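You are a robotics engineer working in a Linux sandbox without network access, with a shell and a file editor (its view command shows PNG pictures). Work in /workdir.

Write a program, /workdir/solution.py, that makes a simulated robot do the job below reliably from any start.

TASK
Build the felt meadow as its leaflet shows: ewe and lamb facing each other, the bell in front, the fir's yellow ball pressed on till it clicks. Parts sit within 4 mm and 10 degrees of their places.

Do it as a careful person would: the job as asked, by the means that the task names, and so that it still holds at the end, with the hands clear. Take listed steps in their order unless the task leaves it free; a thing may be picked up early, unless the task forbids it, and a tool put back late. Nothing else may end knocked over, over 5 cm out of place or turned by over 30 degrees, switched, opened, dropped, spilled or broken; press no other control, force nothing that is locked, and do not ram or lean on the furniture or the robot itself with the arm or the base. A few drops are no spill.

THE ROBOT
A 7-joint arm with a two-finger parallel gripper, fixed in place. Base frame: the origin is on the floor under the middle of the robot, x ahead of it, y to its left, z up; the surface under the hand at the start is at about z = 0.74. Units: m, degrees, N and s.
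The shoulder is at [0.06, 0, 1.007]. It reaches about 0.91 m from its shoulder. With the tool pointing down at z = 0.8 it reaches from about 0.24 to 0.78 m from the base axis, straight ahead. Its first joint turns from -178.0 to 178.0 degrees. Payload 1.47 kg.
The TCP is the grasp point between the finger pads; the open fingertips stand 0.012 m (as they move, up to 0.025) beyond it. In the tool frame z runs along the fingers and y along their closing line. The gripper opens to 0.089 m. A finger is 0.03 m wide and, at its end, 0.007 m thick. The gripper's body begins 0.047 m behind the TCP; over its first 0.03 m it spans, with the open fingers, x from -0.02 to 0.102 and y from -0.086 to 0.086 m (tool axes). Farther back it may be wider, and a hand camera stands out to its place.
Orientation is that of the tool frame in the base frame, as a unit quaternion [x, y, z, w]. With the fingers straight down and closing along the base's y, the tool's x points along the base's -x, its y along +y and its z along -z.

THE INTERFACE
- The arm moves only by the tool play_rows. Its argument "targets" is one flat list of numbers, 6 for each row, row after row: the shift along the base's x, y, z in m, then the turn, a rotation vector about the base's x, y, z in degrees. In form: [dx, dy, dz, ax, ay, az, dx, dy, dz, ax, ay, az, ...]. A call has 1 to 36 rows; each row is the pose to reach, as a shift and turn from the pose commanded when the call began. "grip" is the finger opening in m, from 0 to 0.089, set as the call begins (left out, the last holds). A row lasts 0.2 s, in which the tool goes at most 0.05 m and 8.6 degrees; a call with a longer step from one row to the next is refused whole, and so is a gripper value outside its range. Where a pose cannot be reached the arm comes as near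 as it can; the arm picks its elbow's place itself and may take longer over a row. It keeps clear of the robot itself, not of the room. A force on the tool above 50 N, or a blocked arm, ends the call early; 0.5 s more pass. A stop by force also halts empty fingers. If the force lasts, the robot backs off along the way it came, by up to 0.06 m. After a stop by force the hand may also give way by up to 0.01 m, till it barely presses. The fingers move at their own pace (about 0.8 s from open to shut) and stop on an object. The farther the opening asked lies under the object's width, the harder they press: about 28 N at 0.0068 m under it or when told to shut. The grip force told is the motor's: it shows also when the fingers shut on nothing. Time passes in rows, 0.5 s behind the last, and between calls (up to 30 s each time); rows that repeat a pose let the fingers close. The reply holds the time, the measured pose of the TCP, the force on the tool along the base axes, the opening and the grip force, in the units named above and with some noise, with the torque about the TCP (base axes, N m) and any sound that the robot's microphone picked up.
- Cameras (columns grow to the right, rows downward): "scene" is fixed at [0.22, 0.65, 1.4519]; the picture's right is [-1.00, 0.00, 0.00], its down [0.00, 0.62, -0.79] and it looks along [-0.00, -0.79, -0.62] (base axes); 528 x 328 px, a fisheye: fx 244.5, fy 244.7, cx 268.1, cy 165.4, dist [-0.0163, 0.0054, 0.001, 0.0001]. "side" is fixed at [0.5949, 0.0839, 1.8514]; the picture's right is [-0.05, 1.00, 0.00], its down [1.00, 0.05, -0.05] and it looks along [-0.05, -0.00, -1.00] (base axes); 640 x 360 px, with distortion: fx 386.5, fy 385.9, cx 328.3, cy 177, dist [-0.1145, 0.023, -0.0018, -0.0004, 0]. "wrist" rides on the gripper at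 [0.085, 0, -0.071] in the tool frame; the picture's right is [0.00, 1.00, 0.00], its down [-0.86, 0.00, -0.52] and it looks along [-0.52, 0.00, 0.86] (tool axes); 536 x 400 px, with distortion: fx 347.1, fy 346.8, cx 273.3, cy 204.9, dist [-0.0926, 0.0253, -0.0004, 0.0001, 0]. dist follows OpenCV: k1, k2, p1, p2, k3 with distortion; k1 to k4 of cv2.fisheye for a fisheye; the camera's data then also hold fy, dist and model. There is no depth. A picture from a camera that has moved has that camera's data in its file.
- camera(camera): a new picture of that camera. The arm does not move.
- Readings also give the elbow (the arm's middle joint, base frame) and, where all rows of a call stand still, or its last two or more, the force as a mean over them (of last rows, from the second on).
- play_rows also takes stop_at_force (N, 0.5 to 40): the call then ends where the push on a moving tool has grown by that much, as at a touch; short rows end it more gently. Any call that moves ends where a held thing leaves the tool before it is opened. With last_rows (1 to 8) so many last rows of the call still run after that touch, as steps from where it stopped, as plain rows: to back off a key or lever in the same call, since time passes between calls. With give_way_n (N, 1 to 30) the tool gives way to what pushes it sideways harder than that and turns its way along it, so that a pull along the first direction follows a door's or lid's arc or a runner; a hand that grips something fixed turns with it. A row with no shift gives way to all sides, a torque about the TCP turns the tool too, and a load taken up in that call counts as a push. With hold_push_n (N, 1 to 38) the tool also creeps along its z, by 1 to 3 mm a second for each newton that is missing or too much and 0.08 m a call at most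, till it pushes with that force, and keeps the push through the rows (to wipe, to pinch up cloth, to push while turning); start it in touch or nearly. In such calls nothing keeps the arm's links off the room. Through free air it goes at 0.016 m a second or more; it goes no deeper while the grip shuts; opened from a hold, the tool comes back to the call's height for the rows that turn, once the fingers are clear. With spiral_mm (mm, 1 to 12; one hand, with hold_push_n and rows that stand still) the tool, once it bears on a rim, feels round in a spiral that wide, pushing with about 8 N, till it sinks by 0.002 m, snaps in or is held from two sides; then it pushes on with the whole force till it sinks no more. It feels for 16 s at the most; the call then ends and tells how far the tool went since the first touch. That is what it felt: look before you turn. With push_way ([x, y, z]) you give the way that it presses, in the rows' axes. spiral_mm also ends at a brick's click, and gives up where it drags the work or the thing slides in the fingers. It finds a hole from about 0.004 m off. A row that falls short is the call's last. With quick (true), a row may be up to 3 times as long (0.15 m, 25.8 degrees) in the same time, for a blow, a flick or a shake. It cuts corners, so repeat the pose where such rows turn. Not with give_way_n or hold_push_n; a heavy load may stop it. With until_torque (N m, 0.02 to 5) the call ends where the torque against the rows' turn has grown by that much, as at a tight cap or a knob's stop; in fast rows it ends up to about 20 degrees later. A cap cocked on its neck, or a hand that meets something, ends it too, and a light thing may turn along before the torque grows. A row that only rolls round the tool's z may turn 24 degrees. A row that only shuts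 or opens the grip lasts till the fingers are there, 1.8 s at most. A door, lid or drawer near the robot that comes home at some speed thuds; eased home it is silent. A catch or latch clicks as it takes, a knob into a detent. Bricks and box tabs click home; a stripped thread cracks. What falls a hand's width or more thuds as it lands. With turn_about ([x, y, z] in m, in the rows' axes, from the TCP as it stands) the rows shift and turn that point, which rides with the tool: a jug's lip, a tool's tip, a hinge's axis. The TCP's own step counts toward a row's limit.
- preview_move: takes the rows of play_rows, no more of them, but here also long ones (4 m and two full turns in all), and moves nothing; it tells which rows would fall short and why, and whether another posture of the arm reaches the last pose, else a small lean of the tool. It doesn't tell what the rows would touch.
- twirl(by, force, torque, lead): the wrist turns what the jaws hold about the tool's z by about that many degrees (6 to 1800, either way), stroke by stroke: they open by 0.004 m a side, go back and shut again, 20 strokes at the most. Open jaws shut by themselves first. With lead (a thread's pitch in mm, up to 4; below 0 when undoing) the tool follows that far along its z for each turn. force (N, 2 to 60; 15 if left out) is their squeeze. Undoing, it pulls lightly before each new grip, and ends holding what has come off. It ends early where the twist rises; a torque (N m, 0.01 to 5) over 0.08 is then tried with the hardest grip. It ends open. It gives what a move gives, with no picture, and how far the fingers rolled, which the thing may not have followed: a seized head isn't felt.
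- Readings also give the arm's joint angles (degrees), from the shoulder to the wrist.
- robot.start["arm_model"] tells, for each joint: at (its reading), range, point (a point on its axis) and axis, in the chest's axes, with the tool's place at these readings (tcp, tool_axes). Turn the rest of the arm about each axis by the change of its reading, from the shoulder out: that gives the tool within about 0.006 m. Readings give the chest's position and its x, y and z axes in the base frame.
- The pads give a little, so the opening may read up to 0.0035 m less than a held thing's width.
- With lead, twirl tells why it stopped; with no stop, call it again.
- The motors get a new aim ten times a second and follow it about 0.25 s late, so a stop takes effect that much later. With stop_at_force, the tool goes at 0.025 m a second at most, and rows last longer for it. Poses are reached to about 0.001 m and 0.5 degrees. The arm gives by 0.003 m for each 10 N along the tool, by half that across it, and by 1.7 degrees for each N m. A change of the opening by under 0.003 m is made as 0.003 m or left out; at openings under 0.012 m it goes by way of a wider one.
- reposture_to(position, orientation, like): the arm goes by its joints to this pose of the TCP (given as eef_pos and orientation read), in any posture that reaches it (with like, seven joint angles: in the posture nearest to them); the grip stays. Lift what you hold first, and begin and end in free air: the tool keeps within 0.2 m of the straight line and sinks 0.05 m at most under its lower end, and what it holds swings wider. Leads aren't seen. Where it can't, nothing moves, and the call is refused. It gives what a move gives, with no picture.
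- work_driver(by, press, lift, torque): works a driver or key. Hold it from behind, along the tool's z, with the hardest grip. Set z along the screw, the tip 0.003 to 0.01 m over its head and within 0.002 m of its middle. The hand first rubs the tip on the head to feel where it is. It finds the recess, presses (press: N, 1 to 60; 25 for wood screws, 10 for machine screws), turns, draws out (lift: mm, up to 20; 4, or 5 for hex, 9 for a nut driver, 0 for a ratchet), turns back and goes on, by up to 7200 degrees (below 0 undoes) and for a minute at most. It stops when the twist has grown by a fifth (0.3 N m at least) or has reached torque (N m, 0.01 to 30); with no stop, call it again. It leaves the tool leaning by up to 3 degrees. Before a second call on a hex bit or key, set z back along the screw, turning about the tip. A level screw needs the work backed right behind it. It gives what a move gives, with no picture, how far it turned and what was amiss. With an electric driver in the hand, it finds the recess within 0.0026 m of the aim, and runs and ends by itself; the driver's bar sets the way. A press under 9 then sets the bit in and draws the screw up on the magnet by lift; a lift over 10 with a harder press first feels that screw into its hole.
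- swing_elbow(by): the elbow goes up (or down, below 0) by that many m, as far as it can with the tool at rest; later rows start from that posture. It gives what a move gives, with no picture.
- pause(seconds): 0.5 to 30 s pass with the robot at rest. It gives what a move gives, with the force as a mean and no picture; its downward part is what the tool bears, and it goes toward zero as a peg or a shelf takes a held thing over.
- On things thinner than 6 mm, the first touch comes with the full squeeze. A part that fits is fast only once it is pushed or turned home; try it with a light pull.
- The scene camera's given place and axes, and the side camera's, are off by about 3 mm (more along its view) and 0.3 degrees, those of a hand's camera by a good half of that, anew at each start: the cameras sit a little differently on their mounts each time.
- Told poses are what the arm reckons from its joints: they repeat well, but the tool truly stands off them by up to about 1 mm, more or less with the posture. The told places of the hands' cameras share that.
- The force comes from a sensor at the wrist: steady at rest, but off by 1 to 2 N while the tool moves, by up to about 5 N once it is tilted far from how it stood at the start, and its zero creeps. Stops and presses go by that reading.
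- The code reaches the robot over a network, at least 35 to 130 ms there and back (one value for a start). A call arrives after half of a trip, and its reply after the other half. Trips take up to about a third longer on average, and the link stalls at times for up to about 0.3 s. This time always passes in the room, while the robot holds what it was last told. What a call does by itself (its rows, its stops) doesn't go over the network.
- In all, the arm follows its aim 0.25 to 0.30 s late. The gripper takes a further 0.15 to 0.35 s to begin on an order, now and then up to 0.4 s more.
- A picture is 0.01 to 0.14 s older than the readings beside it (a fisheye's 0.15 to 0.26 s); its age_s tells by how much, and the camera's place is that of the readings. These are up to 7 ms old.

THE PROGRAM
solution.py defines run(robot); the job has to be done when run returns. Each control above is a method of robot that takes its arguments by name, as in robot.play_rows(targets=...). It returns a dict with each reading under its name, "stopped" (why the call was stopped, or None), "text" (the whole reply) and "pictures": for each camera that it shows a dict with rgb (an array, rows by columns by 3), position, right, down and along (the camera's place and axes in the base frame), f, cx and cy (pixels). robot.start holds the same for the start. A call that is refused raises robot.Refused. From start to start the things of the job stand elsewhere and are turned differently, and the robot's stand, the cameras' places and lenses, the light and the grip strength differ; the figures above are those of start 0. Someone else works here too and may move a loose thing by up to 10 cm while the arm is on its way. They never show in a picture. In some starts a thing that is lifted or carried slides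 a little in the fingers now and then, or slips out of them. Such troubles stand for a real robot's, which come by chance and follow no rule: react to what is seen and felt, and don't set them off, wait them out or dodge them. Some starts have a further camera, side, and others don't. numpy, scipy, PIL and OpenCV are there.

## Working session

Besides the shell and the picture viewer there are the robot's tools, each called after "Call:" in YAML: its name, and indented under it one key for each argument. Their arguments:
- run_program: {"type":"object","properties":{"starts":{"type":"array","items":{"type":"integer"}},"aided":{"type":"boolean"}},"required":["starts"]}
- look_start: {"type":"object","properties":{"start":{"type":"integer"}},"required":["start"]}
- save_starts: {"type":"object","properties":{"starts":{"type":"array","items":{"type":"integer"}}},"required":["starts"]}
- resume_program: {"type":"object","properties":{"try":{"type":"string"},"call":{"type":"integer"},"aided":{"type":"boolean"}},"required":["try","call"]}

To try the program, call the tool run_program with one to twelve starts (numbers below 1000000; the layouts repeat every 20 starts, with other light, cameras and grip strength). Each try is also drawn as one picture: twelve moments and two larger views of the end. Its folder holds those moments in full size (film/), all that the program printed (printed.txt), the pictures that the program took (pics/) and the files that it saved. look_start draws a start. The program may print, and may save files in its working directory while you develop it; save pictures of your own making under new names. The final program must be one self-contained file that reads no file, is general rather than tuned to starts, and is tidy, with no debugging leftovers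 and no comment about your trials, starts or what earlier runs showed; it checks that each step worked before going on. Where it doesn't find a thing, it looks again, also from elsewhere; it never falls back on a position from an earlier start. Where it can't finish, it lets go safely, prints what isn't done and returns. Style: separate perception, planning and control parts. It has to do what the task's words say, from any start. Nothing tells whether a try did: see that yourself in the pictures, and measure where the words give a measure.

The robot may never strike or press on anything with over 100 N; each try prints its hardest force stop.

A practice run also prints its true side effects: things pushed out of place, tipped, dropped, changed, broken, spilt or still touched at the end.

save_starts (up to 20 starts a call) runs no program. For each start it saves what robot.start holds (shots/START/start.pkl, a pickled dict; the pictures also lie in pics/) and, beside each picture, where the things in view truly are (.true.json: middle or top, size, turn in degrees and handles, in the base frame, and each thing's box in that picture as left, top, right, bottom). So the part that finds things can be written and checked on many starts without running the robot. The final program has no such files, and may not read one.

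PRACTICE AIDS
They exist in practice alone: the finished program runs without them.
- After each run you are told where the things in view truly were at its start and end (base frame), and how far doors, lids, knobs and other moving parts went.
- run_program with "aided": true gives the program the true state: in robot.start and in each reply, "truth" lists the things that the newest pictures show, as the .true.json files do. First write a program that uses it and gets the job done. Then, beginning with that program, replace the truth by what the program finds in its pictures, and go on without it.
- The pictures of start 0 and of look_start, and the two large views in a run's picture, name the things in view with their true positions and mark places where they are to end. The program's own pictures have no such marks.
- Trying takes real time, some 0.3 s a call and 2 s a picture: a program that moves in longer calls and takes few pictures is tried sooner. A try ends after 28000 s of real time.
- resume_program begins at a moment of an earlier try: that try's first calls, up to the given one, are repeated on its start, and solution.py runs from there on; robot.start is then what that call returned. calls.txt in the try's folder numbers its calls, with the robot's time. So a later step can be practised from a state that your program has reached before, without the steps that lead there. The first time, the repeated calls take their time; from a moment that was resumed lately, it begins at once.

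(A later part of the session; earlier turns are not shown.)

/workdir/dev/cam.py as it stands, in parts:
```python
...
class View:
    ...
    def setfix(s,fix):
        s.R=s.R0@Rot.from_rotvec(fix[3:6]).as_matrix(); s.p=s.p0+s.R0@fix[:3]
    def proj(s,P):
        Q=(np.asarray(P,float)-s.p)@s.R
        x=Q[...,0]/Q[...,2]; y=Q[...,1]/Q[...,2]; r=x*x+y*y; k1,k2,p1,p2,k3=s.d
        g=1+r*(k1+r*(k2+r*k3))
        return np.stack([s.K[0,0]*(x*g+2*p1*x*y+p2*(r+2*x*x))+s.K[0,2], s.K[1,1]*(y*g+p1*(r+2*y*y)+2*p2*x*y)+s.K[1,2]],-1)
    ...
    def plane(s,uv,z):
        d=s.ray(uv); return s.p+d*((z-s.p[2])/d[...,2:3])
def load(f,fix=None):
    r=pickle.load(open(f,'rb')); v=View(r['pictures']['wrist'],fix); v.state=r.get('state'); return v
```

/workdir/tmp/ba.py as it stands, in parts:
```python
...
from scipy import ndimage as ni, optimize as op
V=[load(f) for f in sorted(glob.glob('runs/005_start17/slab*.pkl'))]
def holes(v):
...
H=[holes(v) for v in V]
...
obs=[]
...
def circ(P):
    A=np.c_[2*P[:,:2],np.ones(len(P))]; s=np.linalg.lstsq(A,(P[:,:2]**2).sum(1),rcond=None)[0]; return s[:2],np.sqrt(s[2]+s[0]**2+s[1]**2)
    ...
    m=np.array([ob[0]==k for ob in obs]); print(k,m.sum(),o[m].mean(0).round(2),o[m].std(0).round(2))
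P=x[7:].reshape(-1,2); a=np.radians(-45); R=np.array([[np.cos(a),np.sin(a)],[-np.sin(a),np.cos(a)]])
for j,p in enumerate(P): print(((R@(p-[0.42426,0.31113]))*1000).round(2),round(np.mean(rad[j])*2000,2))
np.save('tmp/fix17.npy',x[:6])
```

View /workdir/tmp/a.png

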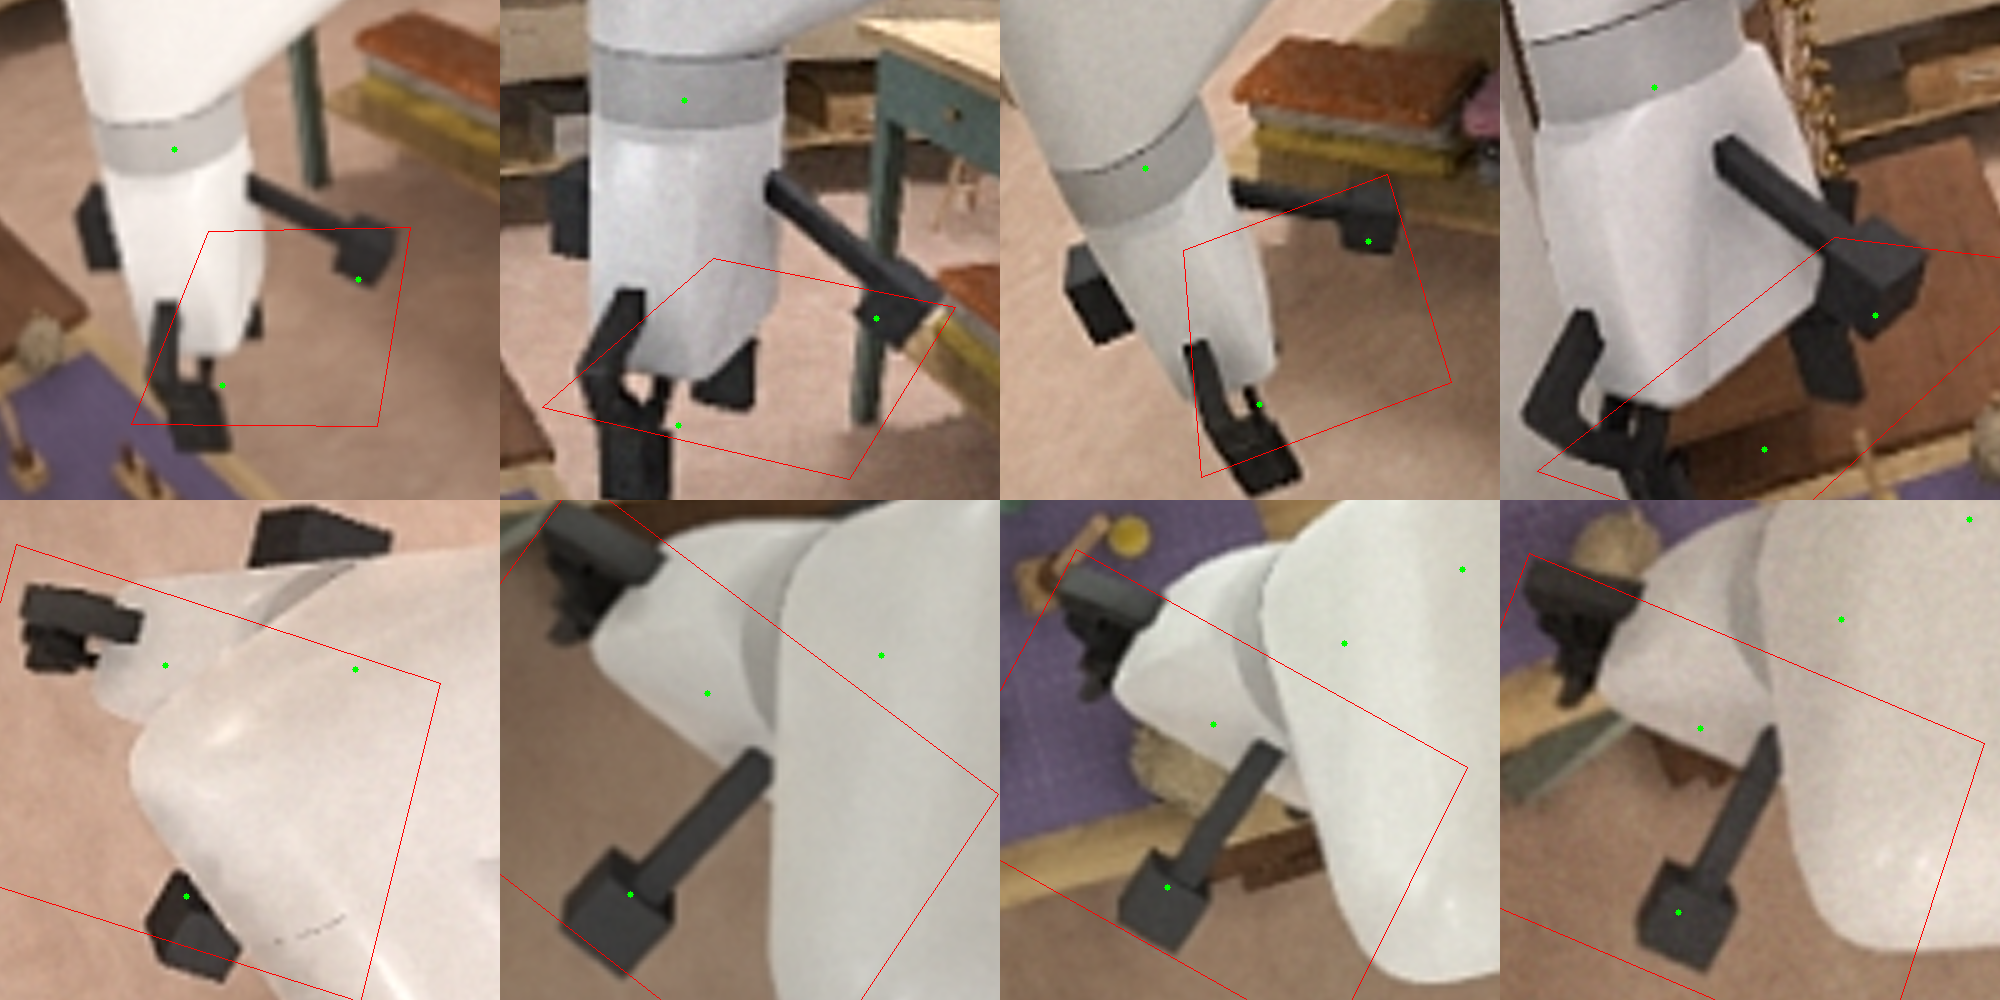

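```bash
cd /workdir; sed -e "s#runs/005_start17#runs/006_start9#; s#fix17#fix9#; s#np.radians(-45)#np.radians(89)#; s#\[0.42426,0.31113\]#[0.429,-0.088]#" tmp/ba.py > tmp/ba9.py; python3 tmp/ba9.py
cat > dev/shapefit.py <<'E'
import sys; sys.path.insert(0,'/workdir/dev')
from cam import *
from scipy import ndimage as ni, optimize as op
import glob
def spow(v,e): return np.sign(v)*np.abs(v)**e
def blob(a,b,c,n=2,m=2,at=(0,0,0),taper=(0,0),floor=None,k=40):
    u,v=np.meshgrid(np.linspace(-np.pi/2,np.pi/2,k//2+1),np.linspace(0,2*np.pi,k,endpoint=False))
    d=np.stack([np.sin(u),np.cos(u)*np.cos(v),np.cos(u)*np.sin(v)],-1).reshape(-1,3)
    r=(np.abs(d[:,0])**n+(np.abs(d[:,1])**m+np.abs(d[:,2])**m)**(n/m))**(-1/n); P=d*r[:,None]
    P[:,1]*=1-taper[0]*P[:,0]; P[:,2]*=1-taper[1]*P[:,0]
    P=P*[a,b,c]+at
    if floor is not None: P[:,2]=np.maximum(P[:,2],floor)
    return P
def lathe(prof,at=(0,0,0),k=48):
    a=np.linspace(0,2*np.pi,k,endpoint=False)
    return np.vstack([np.c_[r*np.cos(a),r*np.sin(a),z+0*a] for r,z in prof])+at
def prism(prof,at=(0,0,0)):
    return np.array([[sx*h,sy*h,z] for h,z in prof for sx in(-1,1) for sy in(-1,1)])+at
def contour(v,pieces,spacing=2.0):
    out=[]; H=[]
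    for P,layer,face in pieces:
        Q=(P-v.p)@v.R; xy=Q[:,:2]/Q[:,2:]*347
        idx=cv2.convexHull(xy.astype(np.float32),returnPoints=False)[:,0]; H.append((idx,xy[idx]))
    for i,(P,layer,face) in enumerate(pieces):
        if face is not None and face@(v.p-P.mean(0))/np.linalg.norm(v.p-P.mean(0))<0.3: continue
        idx,a=H[i]; e=np.roll(a,-1,0)-a; L=np.linalg.norm(e,axis=1)+1e-9; cum=np.r_[0,np.cumsum(L)]
        s=np.arange(0.3,cum[-1],spacing); k=np.searchsorted(cum,s)-1; t=(s-cum[k])/L[k]
        n=np.c_[e[k,1],-e[k,0]]/L[k,None]; xy=a[k]+e[k]*t[:,None]
        if ((xy-a.mean(0))*n).sum()<0: n=-n
        keep=np.ones(len(s),bool)
        for j,(P2,l2,f2) in enumerate(pieces):
            if j!=i and l2>=layer and f2 is None:
                h=H[j][1].astype(np.float32); keep&=np.array([cv2.pointPolygonTest(h,(float(x),float(y)),True)<-1.0 for x,y in xy])
        out.append((i,idx[k][keep],idx[(k+1)%len(idx)][keep],t[keep],n[keep]))
    return out
def feat(v):
    if not hasattr(v,'F'):
        L=np.log(v.rgb.astype(np.float32)+25); m=L.mean(2,keepdims=True)
        v.F=np.concatenate([(L-m)*3,m*1.0],2); v.F=cv2.GaussianBlur(v.F,(0,0),0.5)
    return v.F
def edges(v,uv,n,L):
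    s=np.arange(-L-1,L+1.01,0.5); t=np.c_[-n[:,1],n[:,0]]; prof=0
    for o in(-1,0,1):
        P=(uv[:,None]+n[:,None]*s[None,:,None]+t[:,None]*o).astype(np.float32)
        prof=prof+cv2.remap(feat(v),P[...,0],P[...,1],cv2.INTER_CUBIC)/3
    g=np.linalg.norm(prof[:,2:]-prof[:,:-2],axis=2); s=s[1:-1]
    w=g*np.exp(-0.5*(s/(L*0.7))**2); k=np.clip(w.argmax(1),1,len(s)-2); r=np.arange(len(k))
    a,b,c=g[r,k-1],g[r,k],g[r,k+1]
    d=np.clip(0.5*(a-c)/np.minimum(a-2*b+c,-1e-6),-1,1)*0.5
    return s[k]+d,np.clip(b/0.15,0,1)
def fit(views,model,par,free,Ls=(8,6,4,3,2,2,2),name=None,prior={}):
    par=dict(par)
    def world(par):
        R=Rot.from_euler('ZYX',[par['yaw'],par.get('pitch',0),par.get('roll',0)],degrees=True).as_matrix(); t=np.array([par['x'],par['y'],par['z']])
        return [((P@R.T+t)/1000,l,None if f is None else R@np.array(f,float)) for P,l,f in model(par)]
    p0=dict(par)
    for it,L in enumerate(Ls):
        W=world(par); obs=[]
        for v in views:
            for i,ia,ib,t,n in contour(v,W):
                if not len(t): continue
                uv=v.proj(W[i][0][ia]*(1-t[:,None])+W[i][0][ib]*t[:,None]); d,w=edges(v,uv,n,min(L,3) if W[i][1]>0 and it>1 else L)
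                obs.append((v,i,ia,ib,t,n,uv+n*d[:,None],w))
        fr=[k for k in free if it>=2 or k in('x','y','z','yaw')]
        def res(x):
            q={**par,**dict(zip(fr,x))}; W=world(q)
            return np.concatenate([((v.proj(W[i][0][ia]*(1-t[:,None])+W[i][0][ib]*t[:,None])-e)*n).sum(1)*w for v,i,ia,ib,t,n,e,w in obs]+[[(q[k]-p0[k])*prior.get(k,0.05) for k in fr]])
        s=op.least_squares(res,[par[k] for k in fr],loss='cauchy',f_scale=max(0.5,L/4),max_nfev=12,diff_step=None); par.update(zip(fr,s.x))
    print(name,'mad px',round(np.median(np.abs(s.fun)),3),{k:round(float(par[k]),2) for k in par})
    ims=[]; W=world(par); c=np.vstack([w[0] for w in W]); 
    for v in views:
        uv=v.proj(c); m=(uv.max(0)+uv.min(0))/2; sc=380/((uv.max(0)-uv.min(0)).max()+16)
        im=cv2.warpAffine(v.rgb,np.array([[-sc,0,195+m[0]*sc],[0,-sc,195+m[1]*sc]]),(390,390),flags=cv2.INTER_CUBIC)
        for i,ia,ib,t,n in contour(v,W,3):
            for q in v.proj(W[i][0][ia]*(1-t[:,None])+W[i][0][ib]*t[:,None]): cv2.circle(im,tuple(np.round(195-(q-m)*sc).astype(int).tolist()),1,(0,255,255),-1)
        ims.append(im)
    while len(ims)%5: ims.append(ims[0]*0)
    return par,np.vstack([np.hstack(ims[i:i+5]) for i in range(0,len(ims),5)])
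def views9(n):
    fix=np.load('/workdir/tmp/fix9.npy')
    return [load(f,fix) for f in sorted(glob.glob(f'/workdir/runs/004_start9/{n}?.pkl')+glob.glob(f'/workdir/runs/006_start9/{n}?.pkl'))]
E
cat > tmp/sf1.py <<'E'
import sys; sys.path.insert(0,'dev')
from shapefit import *
def head(p):
    out=[(blob(p['a'],p['b'],p['c'],p['n'],p['m'],(0,0,p['h']),(p['ty'],p['tz']),0),0,None)]
    for s in(-1,1):
        E=blob(p['ea'],p['eb'],p['ec'],k=24)@Rot.from_euler('zx',[s*p['eyaw'],s*p['eroll']],degrees=True).as_matrix().T
        out.append((E+[p['ex'],s*p['ey'],p['ez']],0,None))
        out.append((blob(p['ir'],p['ir'],p['ir'],at=(p['ix'],s*p['iy'],p['iz']),k=16),1,(0,s,0)))
    return out
base=dict(a=22,b=14,c=14,n=2.6,m=2.6,h=13.8,ty=0.1,tz=0.1,ea=4.5,eb=8.5,ec=2.5,ex=-12,ey=19.5,ez=20,eyaw=0,eroll=0,ir=1.5,ix=7,iy=12,iz=18)
p,im=fit(views9('ehead'),head,dict(x=453,y=216,z=749,yaw=-102,**base),['x','y','yaw']+list(base),name='ehead')
base.update(a=19,b=12,c=12,h=12,ex=-10,ey=17.5,ez=17.5,ix=6,iy=10.5,iz=15.5)
p,im2=fit(views9('lhead'),head,dict(x=371,y=274,z=749,yaw=118,**base),['x','y','yaw']+list(base),name='lhead')
cv2.imwrite('tmp/a.png',np.vstack([im,im2])[...,::-1])
E
python3 tmp/sf1.py
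```

```text
9
raw rms 2.333953059568948
fix mm [-0.2861  2.373  -0.3917] deg [ 0.0297  0.095  -0.0375] z 0.7721066448645797
rms 0.15548451411592593
0 9 [0.03 0.22] [0.03 0.06]
1 9 [0.02 0.05] [0.07 0.04]
2 9 [ 0.23 -0.03] [0.04 0.04]
3 9 [ 0.   -0.24] [0.06 0.08]
4 9 [-0.13 -0.05] [0.05 0.05]
5 9 [-0.17  0.19] [0.05 0.07]
6 9 [ 0.13 -0.03] [0.06 0.04]
7 9 [ 0.04 -0.24] [0.07 0.04]
8 9 [0.14 0.05] [0.06 0.04]
9 9 [-0.08  0.22] [0.07 0.04]
10 9 [-0.21 -0.13] [0.05 0.07]
[-114.66    6.36] 11.05
[-114.65   33.59] 11.05
[-68.23   6.34] 11.04
[-68.28  33.57] 11.07
[ 16.93 -50.89] 9.22
[ 16.93 -30.2 ] 9.22
[ 52.14 -50.9 ] 9.27
[ 52.16 -30.21] 9.26
[112.18  35.04] 10.01
ehead mad px 0.286 {'x': 453.68, 'y': 215.16, 'z': 749.0, 'yaw': -101.96, 'a': 22.16, 'b': 13.19, 'c': 15.05, 'n': 2.53, 'm': 2.65, 'h': 13.18, 'ty': 0.11, 'tz': 0.0, 'ea': 4.69, 'eb': 8.58, 'ec': 2.51, 'ex': -12.12, 'ey': 18.76, 'ez': 19.49, 'eyaw': -0.72, 'eroll': 0.01, 'ir': 1.59, 'ix': 6.24, 'iy': 11.51, 'iz': 18.78}
lhead mad px 0.349 {'x': 371.31, 'y': 272.98, 'z': 749.0, 'yaw': 118.39, 'a': 19.28, 'b': 11.58, 'c': 13.83, 'n': 2.49, 'm': 2.45, 'h': 11.82, 'ty': 0.12, 'tz': 0.05, 'ea': 4.72, 'eb': 8.6, 'ec': 2.64, 'ex': -12.16, 'ey': 16.88, 'ez': 17.0, 'eyaw': 1.13, 'eroll': -0.67, 'ir': 1.57, 'ix': 6.08, 'iy': 10.53, 'iz': 17.03}
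```

View /workdir/tmp/a.png

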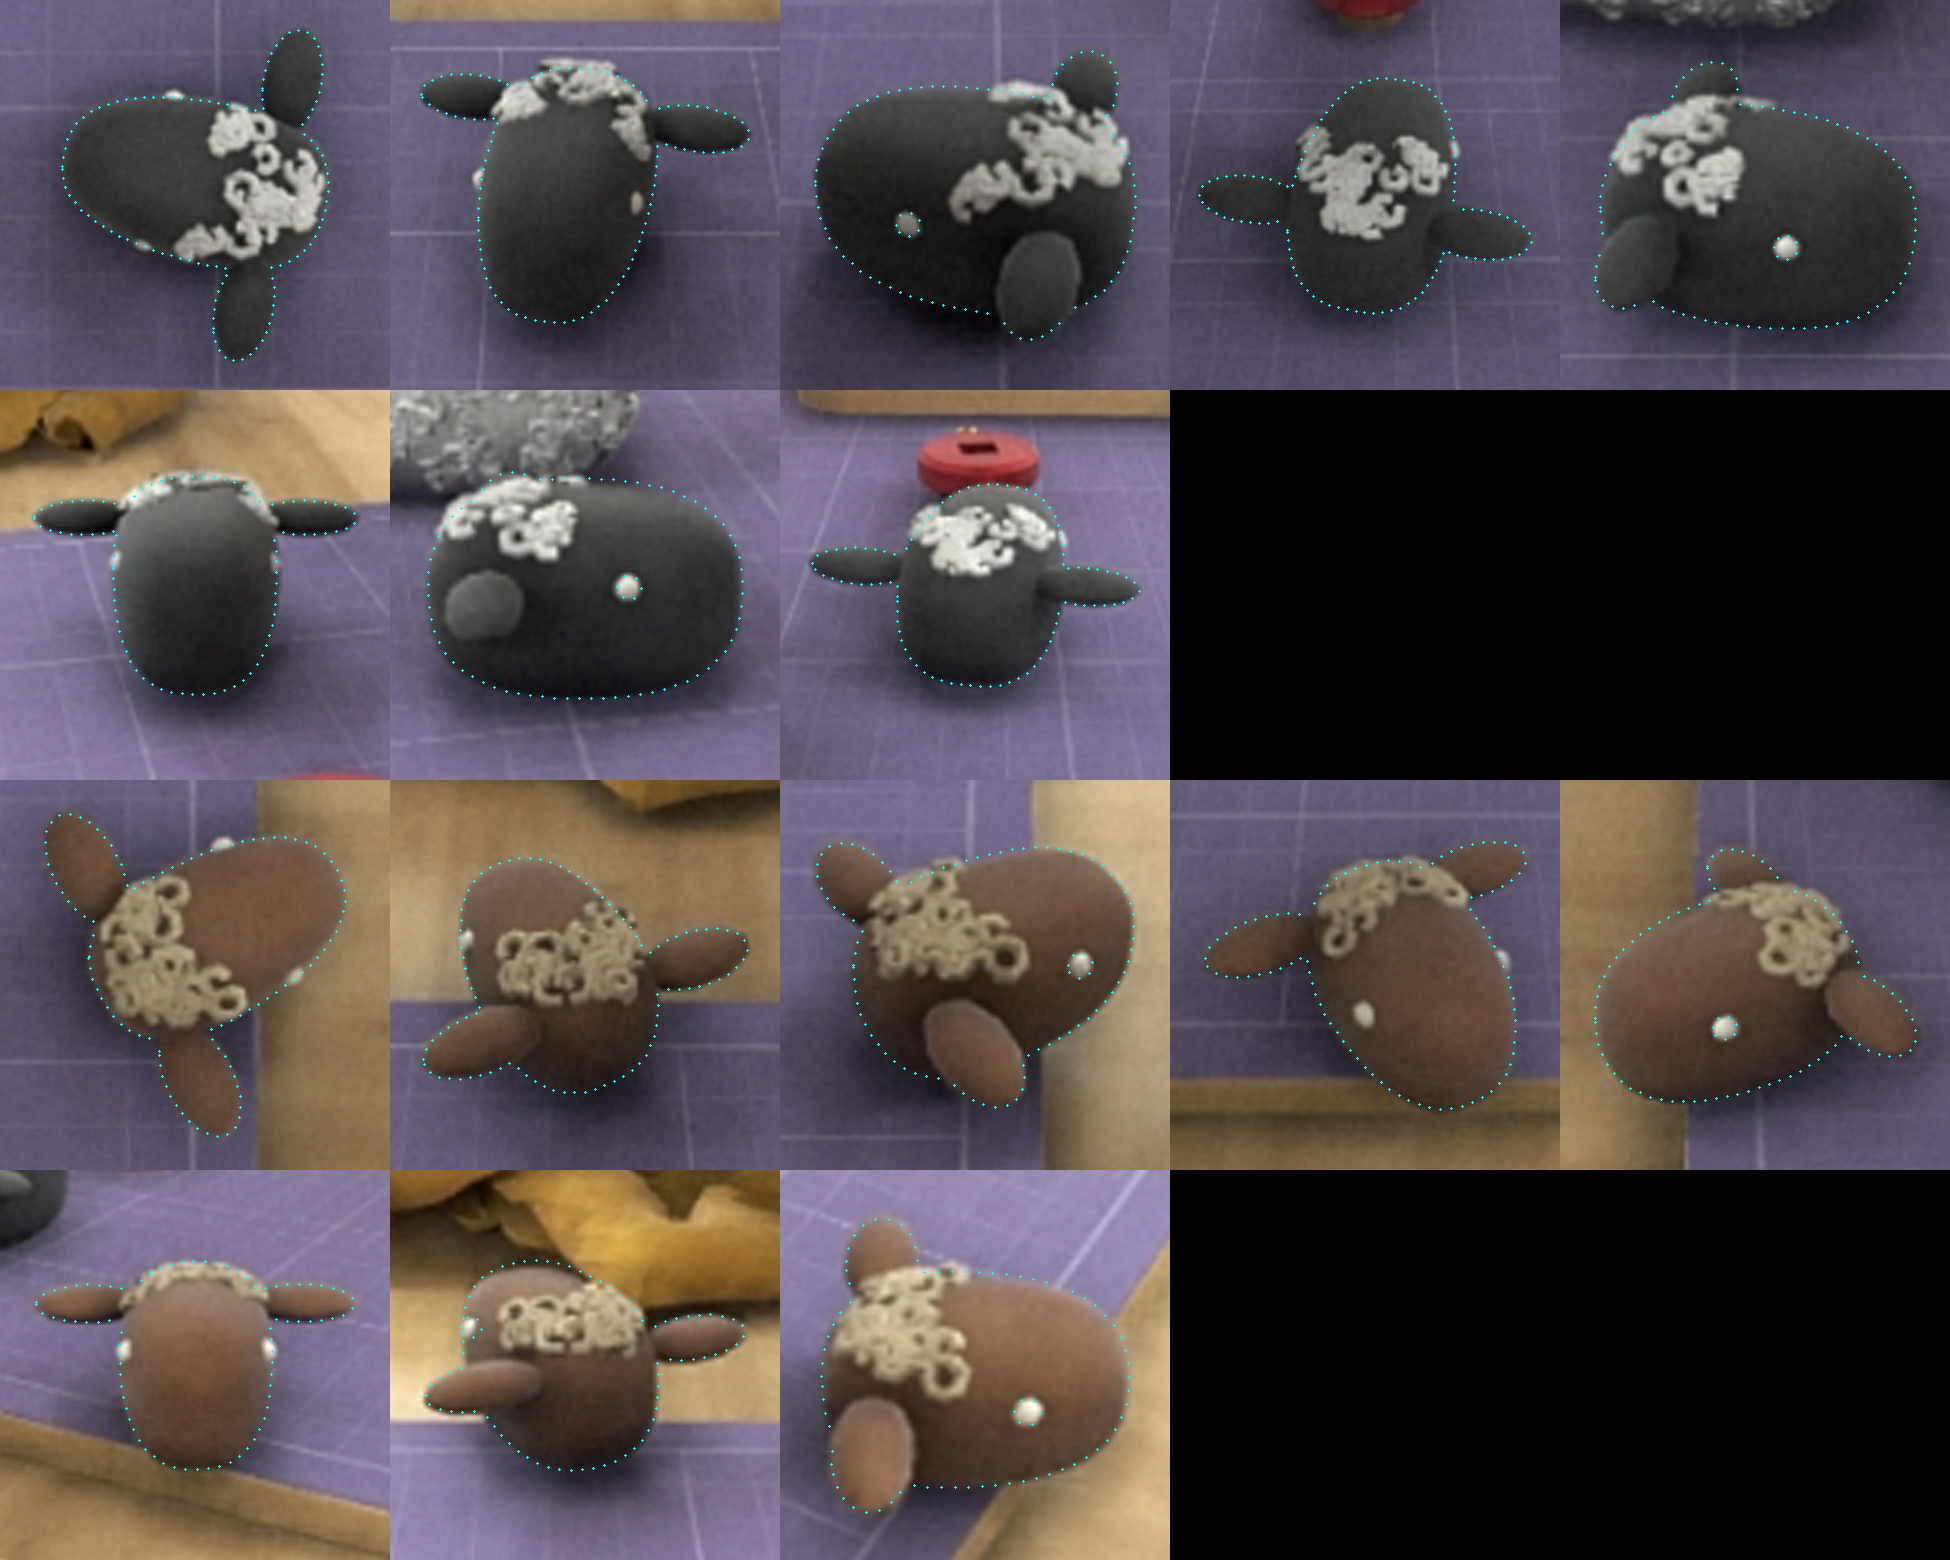

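```bash
cd /workdir; cat > tmp/ba2.py <<'E'
import sys,re
src=open('tmp/ba.py').read().split('def res(')[0].replace('runs/005_start17',sys.argv[1]); exec(src)
PAT=np.array([[-90+a*23,20+b*13.5] for a in(-1,1) for b in(-1,1)]+[[35+a*17.48,-40+b*10.26] for a in(-1,1) for b in(-1,1)]+[[112,35]])/1000
x0=np.r_[np.zeros(6),0.773,[float(a) for a in sys.argv[3:6]]]
def pat(x): a=np.radians(x[9]); return PAT@np.array([[np.cos(a),np.sin(a)],[-np.sin(a),np.cos(a)]])+x[7:9]
m=[np.argmin(np.linalg.norm(pat(x0)-r[:2],axis=1)) for r in ref]
def res(x,pr=False):
    for v in V: v.setfix(x[:6])
    out=[]; rad={}; P=pat(x)
    for k,j,e in obs:
        c,r=circ(V[k].plane(e,x[6])); out.append((c-P[m[j]])*1000); rad.setdefault(m[j],[]).append(r)
    if pr: return np.array(out),rad
    return np.r_[np.ravel(out),x[:3]/0.002*0.3,x[3:6]/0.003*0.3]
s=op.least_squares(res,x0,x_scale=1e-3); x=s.x; print('fix mm',x[:3]*1000,'deg',np.degrees(x[3:6]),'z,x,y,yaw',x[6:])
o,rad=res(x,True); print('rms',o.std(),{int(k):round(float(np.mean(r))*2000,2) for k,r in sorted(rad.items())})
np.save(f'tmp/fix{sys.argv[2]}.npy',x[:6])
E
python3 tmp/ba2.py runs/005_start17 17 0.424 0.311 -45; python3 tmp/ba2.py runs/006_start9 9 0.429 -0.088 89
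python3 tmp/sf1.py
cat > tmp/sf2.py <<'E'
import sys; sys.path.insert(0,'dev')
from shapefit import *
def ewe(p):
    out=[(blob(p['a'],p['b'],p['c'],p['n'],p['m'],(0,0,p['h']),floor=0),0,None)]
    out.append((lathe([(p['sr'],p['sz']-10),(p['sr'],p['sz'])],(p['px'],0,0)),0,None))
    out.append((prism([(p['pw'],p['sz']),(p['pw'],p['pz']-0.8),(p['pw']-0.8,p['pz'])],(p['px'],0,0)),1,None))
    if 'tx' in p: out.append((lathe([(p['tr'],p['t0']),(p['tr'],p['t1']-0.8),(p['tr']-0.8,p['t1'])],(p['tx'],0,0),16),1,None))
    else: out.append((blob(p['qa'],p['qb'],p['qc'],at=(p['qx'],0,p['qz']),k=24),0,None))
    return out
base=dict(a=46,b=27,c=28,n=2.8,m=2.8,h=26,sr=11,sz=53,px=29,pw=3.6,pz=72,tx=-35,tr=2.6,t0=50,t1=60)
p,im=fit(views9('ewe'),ewe,dict(x=543,y=236,z=749,yaw=-103,**base),['x','y','yaw']+list(base),name='ewe')
base=dict(a=35,b=20.5,c=22,n=2.8,m=2.8,h=20,sr=11,sz=41,px=22,pw=3.6,pz=52,qa=5,qb=5,qc=7,qx=-35,qz=28)
p,im2=fit(views9('lamb'),ewe,dict(x=278,y=-365,z=749,yaw=-48,**base),['x','y','yaw']+list(base),name='lamb')
cv2.imwrite('tmp/a.png',np.vstack([im,im2])[...,::-1])
E
python3 tmp/sf2.py
```

```text
9
fix mm [ 1.3874 -0.5241 -0.6973] deg [-0.129   0.1176 -0.0409] z,x,y,yaw [  0.772    0.4246   0.3109 -44.9459]
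rms 0.18911399962946662 {0: 10.95, 1: 11.0, 2: 10.99, 3: 10.99, 4: 9.19, 5: 9.18, 6: 9.21, 7: 9.18, 8: 10.04}
9
fix mm [-0.2622  2.3854  1.9698] deg [ 0.034   0.0908 -0.0273] z,x,y,yaw [ 0.7721  0.4292 -0.0887 88.9748]
rms 0.15760690499045443 {0: 10.96, 1: 10.96, 2: 10.95, 3: 10.98, 4: 9.15, 5: 9.14, 6: 9.2, 7: 9.19, 8: 9.93}
ehead mad px 0.276 {'x': 453.67, 'y': 215.16, 'z': 749.0, 'yaw': -101.97, 'a': 21.87, 'b': 13.03, 'c': 14.87, 'n': 2.53, 'm': 2.64, 'h': 13.2, 'ty': 0.11, 'tz': 0.0, 'ea': 4.63, 'eb': 8.46, 'ec': 2.49, 'ex': -11.96, 'ey': 18.54, 'ez': 19.44, 'eyaw': -0.73, 'eroll': -0.05, 'ir': 1.57, 'ix': 6.16, 'iy': 11.35, 'iz': 18.73}
lhead mad px 0.341 {'x': 371.31, 'y': 272.98, 'z': 749.0, 'yaw': 118.39, 'a': 19.03, 'b': 11.43, 'c': 13.65, 'n': 2.49, 'm': 2.45, 'h': 11.84, 'ty': 0.12, 'tz': 0.05, 'ea': 4.65, 'eb': 8.52, 'ec': 2.61, 'ex': -11.99, 'ey': 16.64, 'ez': 16.96, 'eyaw': 1.03, 'eroll': -0.54, 'ir': 1.55, 'ix': 6.01, 'iy': 10.37, 'iz': 16.99}
ewe mad px 0.38 {'x': 543.44, 'y': 234.74, 'z': 749.0, 'yaw': -102.98, 'a': 46.36, 'b': 27.98, 'c': 27.1, 'n': 3.18, 'm': 3.17, 'h': 25.36, 'sr': 10.08, 'sz': 52.6, 'px': 26.9, 'pw': 3.76, 'pz': 71.48, 'tx': -34.18, 'tr': 2.55, 't0': 49.26, 't1': 58.92}
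lamb mad px 0.446 {'x': 278.48, 'y': -365.24, 'z': 749.0, 'yaw': -48.04, 'a': 35.7, 'b': 21.29, 'c': 20.27, 'n': 3.04, 'm': 3.31, 'h': 19.74, 'sr': 10.6, 'sz': 39.91, 'px': 20.6, 'pw': 3.6, 'pz': 51.66, 'qa': 5.5, 'qb': 4.51, 'qc': 7.78, 'qx': -35.47, 'qz': 26.6}
```

View /workdir/tmp/a.png

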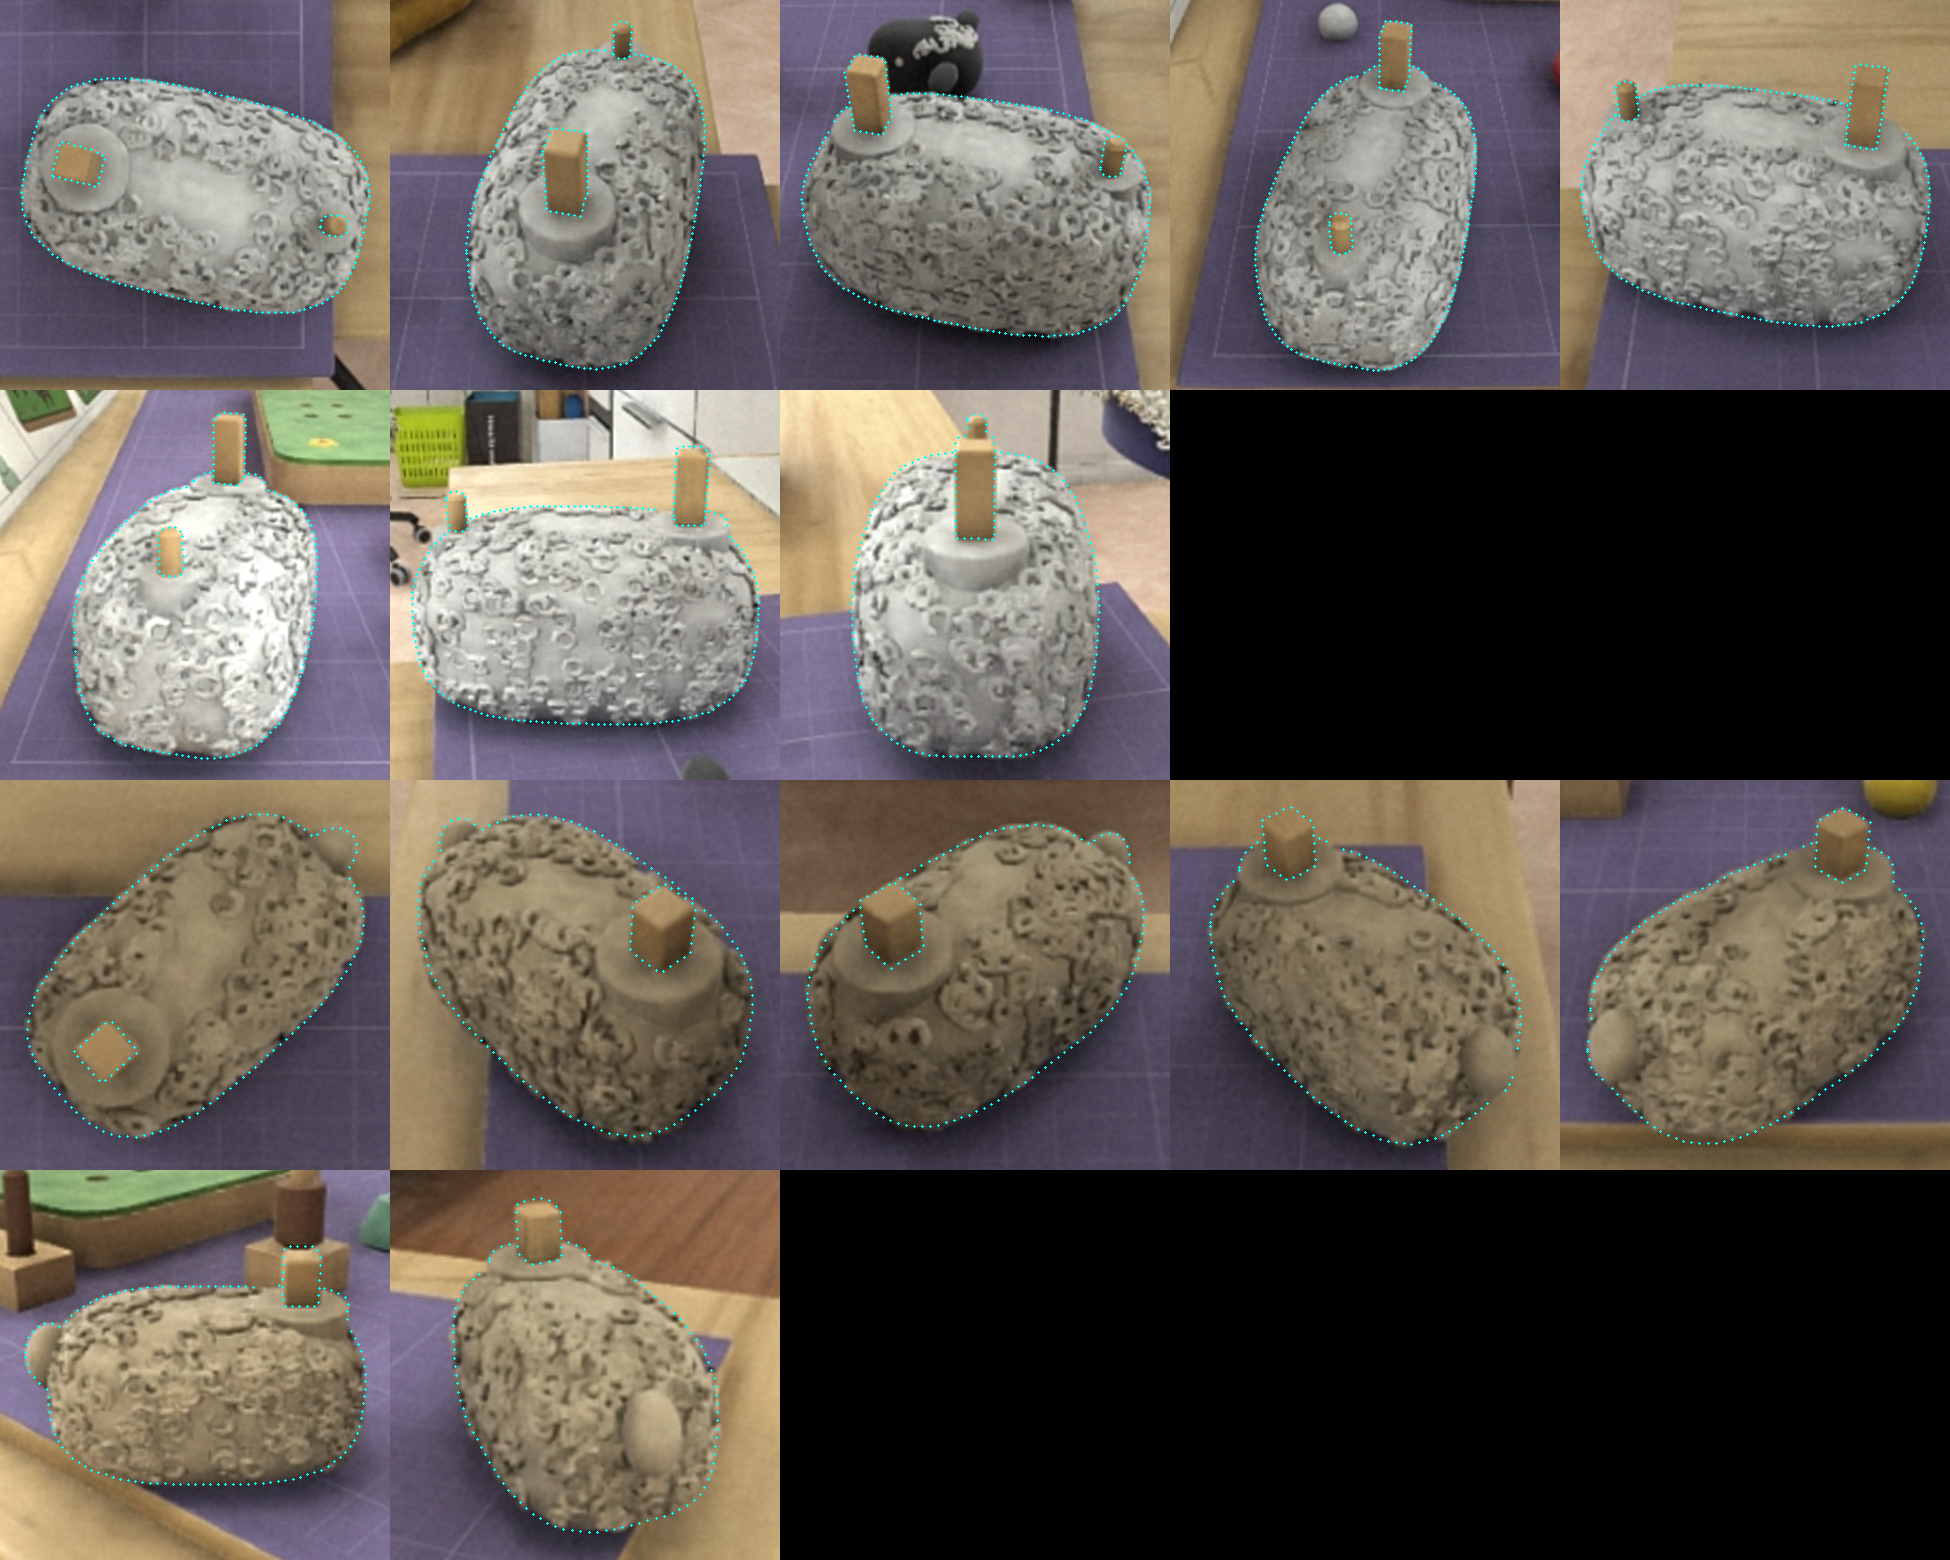

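```bash
cd /workdir; cat > tmp/sf3.py <<'E'
import sys; sys.path.insert(0,'dev')
from shapefit import *
ims=[]
def collar(p):
    r,h,c=p['r'],p['h'],p['c']
    return [(lathe([(r-c,0),(r,c),(r,h-c),(r-c,h)]),0,None),(blob(p['br'],p['br'],p['br'],at=(p['bx'],0,p['bz']),k=24),0,None),(prism([(p['w'],h)]),1,(0,0,1))]
base=dict(r=12,h=7,c=1,br=3,bx=15,bz=3,w=4)
p,im=fit(views9('collar'),collar,dict(x=456.3,y=142,z=757,yaw=-80,**base),['x','y','z','yaw']+list(base),name='collar'); ims.append(im)
def ball(p): return [(blob(p['r'],p['r'],p['r'],at=(0,0,p['h']),floor=0),0,None)]
p,im=fit(views9('tail'),ball,dict(x=560,y=101,z=749,yaw=0,r=9,h=6.5),['x','y','r','h'],name='tail'); ims.append(im)
p,im=fit(views9('ball')[1:]+views9('tier'),ball,dict(x=386,y=-404,z=749,yaw=0,r=11,h=9),['x','y','r','h'],name='ball',Ls=(12,8,6,4,3,2,2)); ims.append(im[:390])
def tier(p): return [(lathe([(p['r0'],0),(p['r1'],p['z1']),(p['r2'],p['z2']),(p['r3'],p['h'])]),0,None),(lathe([(p['hr'],p['h'])]),1,(0,0,1))]
for n,x,y,r in (('tierXL',465,-390,29),('tierL',548,-312,24.5),('tierS',550,-428,20),('tierXS',465,-308,15.5)):
    base=dict(r0=r-2,r1=r,z1=3,r2=r-2,z2=8,r3=r*0.5,h=20,hr=4.5)
    p,im=fit(views9(n),tier,dict(x=x,y=y,z=749,yaw=0,**base),['x','y']+list(base),name=n,Ls=(12,8,6,4,3,2,2)); ims.append(im)
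cv2.imwrite('tmp/a.png',cv2.resize(np.vstack(ims),None,fx=0.6,fy=0.6,interpolation=cv2.INTER_AREA)[...,::-1])
def trunk(p): return [(lathe([(p['r'],p['c1']),(p['r'],p['h']-p['ch']),(p['r']-p['ch'],p['h'])],k=24),1,None),(lathe([(p['cr'],p['c0']),(p['cr'],p['c1'])],k=32),0,None)]
base=dict(r=4,h=127,ch=1.2,cr=9,c0=13,c1=33)
p,im=fit(views9('trunk'),trunk,dict(x=390,y=-310.5,z=753,yaw=0,**base),['x','y']+list(base),name='trunk'); ims=[im]
fix=np.load('tmp/fix17.npy')
def leg(p): return [(lathe([(p['r'],p['z0']),(p['r'],p['h']-p['ch']),(p['r']-p['ch'],p['h'])],k=24),0,None)]
for n,P,r,h in (('black',[(235,288),(266,257)],5.3,52),('brown',[(370,154),(401,122)],4.3,42)):
  for x,y in P:
    base=dict(r=r,h=h,ch=1.2,z0=13)
    p,im=fit([load(f,fix) for f in sorted(glob.glob(f'runs/005_start17/{n}?.pkl'))],leg,dict(x=x,y=y,z=753,yaw=0,**base),['x','y']+list(base),name=n,Ls=(4,3,3,2,2))
  ims.append(im)
cv2.imwrite('tmp/b.png',np.vstack(ims)[...,::-1])
E
python3 tmp/sf3.py
```

```text
collar mad px 0.297 {'x': 455.34, 'y': 144.04, 'z': 755.35, 'yaw': -80.14, 'r': 13.79, 'h': 8.09, 'c': 1.42, 'br': 3.49, 'bx': 17.4, 'bz': 4.47, 'w': 4.11}
tail mad px 0.193 {'x': 560.51, 'y': 100.03, 'z': 749.0, 'yaw': 0.0, 'r': 9.04, 'h': 5.76}
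ball mad px 0.386 {'x': 384.09, 'y': -406.58, 'z': 749.0, 'yaw': 0.0, 'r': 10.84, 'h': 7.28}
tierXL mad px 0.313 {'x': 465.27, 'y': -390.36, 'z': 749.0, 'yaw': 0.0, 'r0': 27.0, 'r1': 29.4, 'z1': 2.66, 'r2': 27.92, 'z2': 9.59, 'r3': 14.75, 'h': 19.78, 'hr': 3.83}
tierL mad px 0.198 {'x': 546.95, 'y': -315.58, 'z': 749.0, 'yaw': 0.0, 'r0': 23.69, 'r1': 24.53, 'z1': 1.13, 'r2': 24.52, 'z2': 7.48, 'r3': 13.12, 'h': 19.15, 'hr': 4.08}
tierS mad px 0.164 {'x': 542.99, 'y': -426.61, 'z': 749.0, 'yaw': 0.0, 'r0': 18.9, 'r1': 20.0, 'z1': 1.01, 'r2': 20.05, 'z2': 6.87, 'r3': 11.12, 'h': 19.4, 'hr': 4.16}
tierXS mad px 0.227 {'x': 465.05, 'y': -308.58, 'z': 749.0, 'yaw': 0.0, 'r0': 13.93, 'r1': 13.25, 'z1': 11.55, 'r2': 15.98, 'z2': 2.03, 'r3': 8.93, 'h': 19.71, 'hr': 3.96}
trunk mad px 0.274 {'x': 390.34, 'y': -310.29, 'z': 753.0, 'yaw': 0.0, 'r': 4.04, 'h': 126.49, 'ch': 1.65, 'cr': 8.7, 'c0': 14.36, 'c1': 34.59}
black mad px 0.132 {'x': 235.49, 'y': 287.35, 'z': 753.0, 'yaw': 0.0, 'r': 5.31, 'h': 51.15, 'ch': 1.88, 'z0': 10.19}
black mad px 0.171 {'x': 266.69, 'y': 256.29, 'z': 753.0, 'yaw': 0.0, 'r': 5.29, 'h': 51.97, 'ch': 2.86, 'z0': 10.17}
brown mad px 0.21 {'x': 370.29, 'y': 152.93, 'z': 753.0, 'yaw': 0.0, 'r': 4.52, 'h': 39.69, 'ch': 0.34, 'z0': 10.06}
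brown mad px 0.305 {'x': 401.39, 'y': 121.9, 'z': 753.0, 'yaw': 0.0, 'r': 4.6, 'h': 44.18, 'ch': 4.79, 'z0': 10.15}
```

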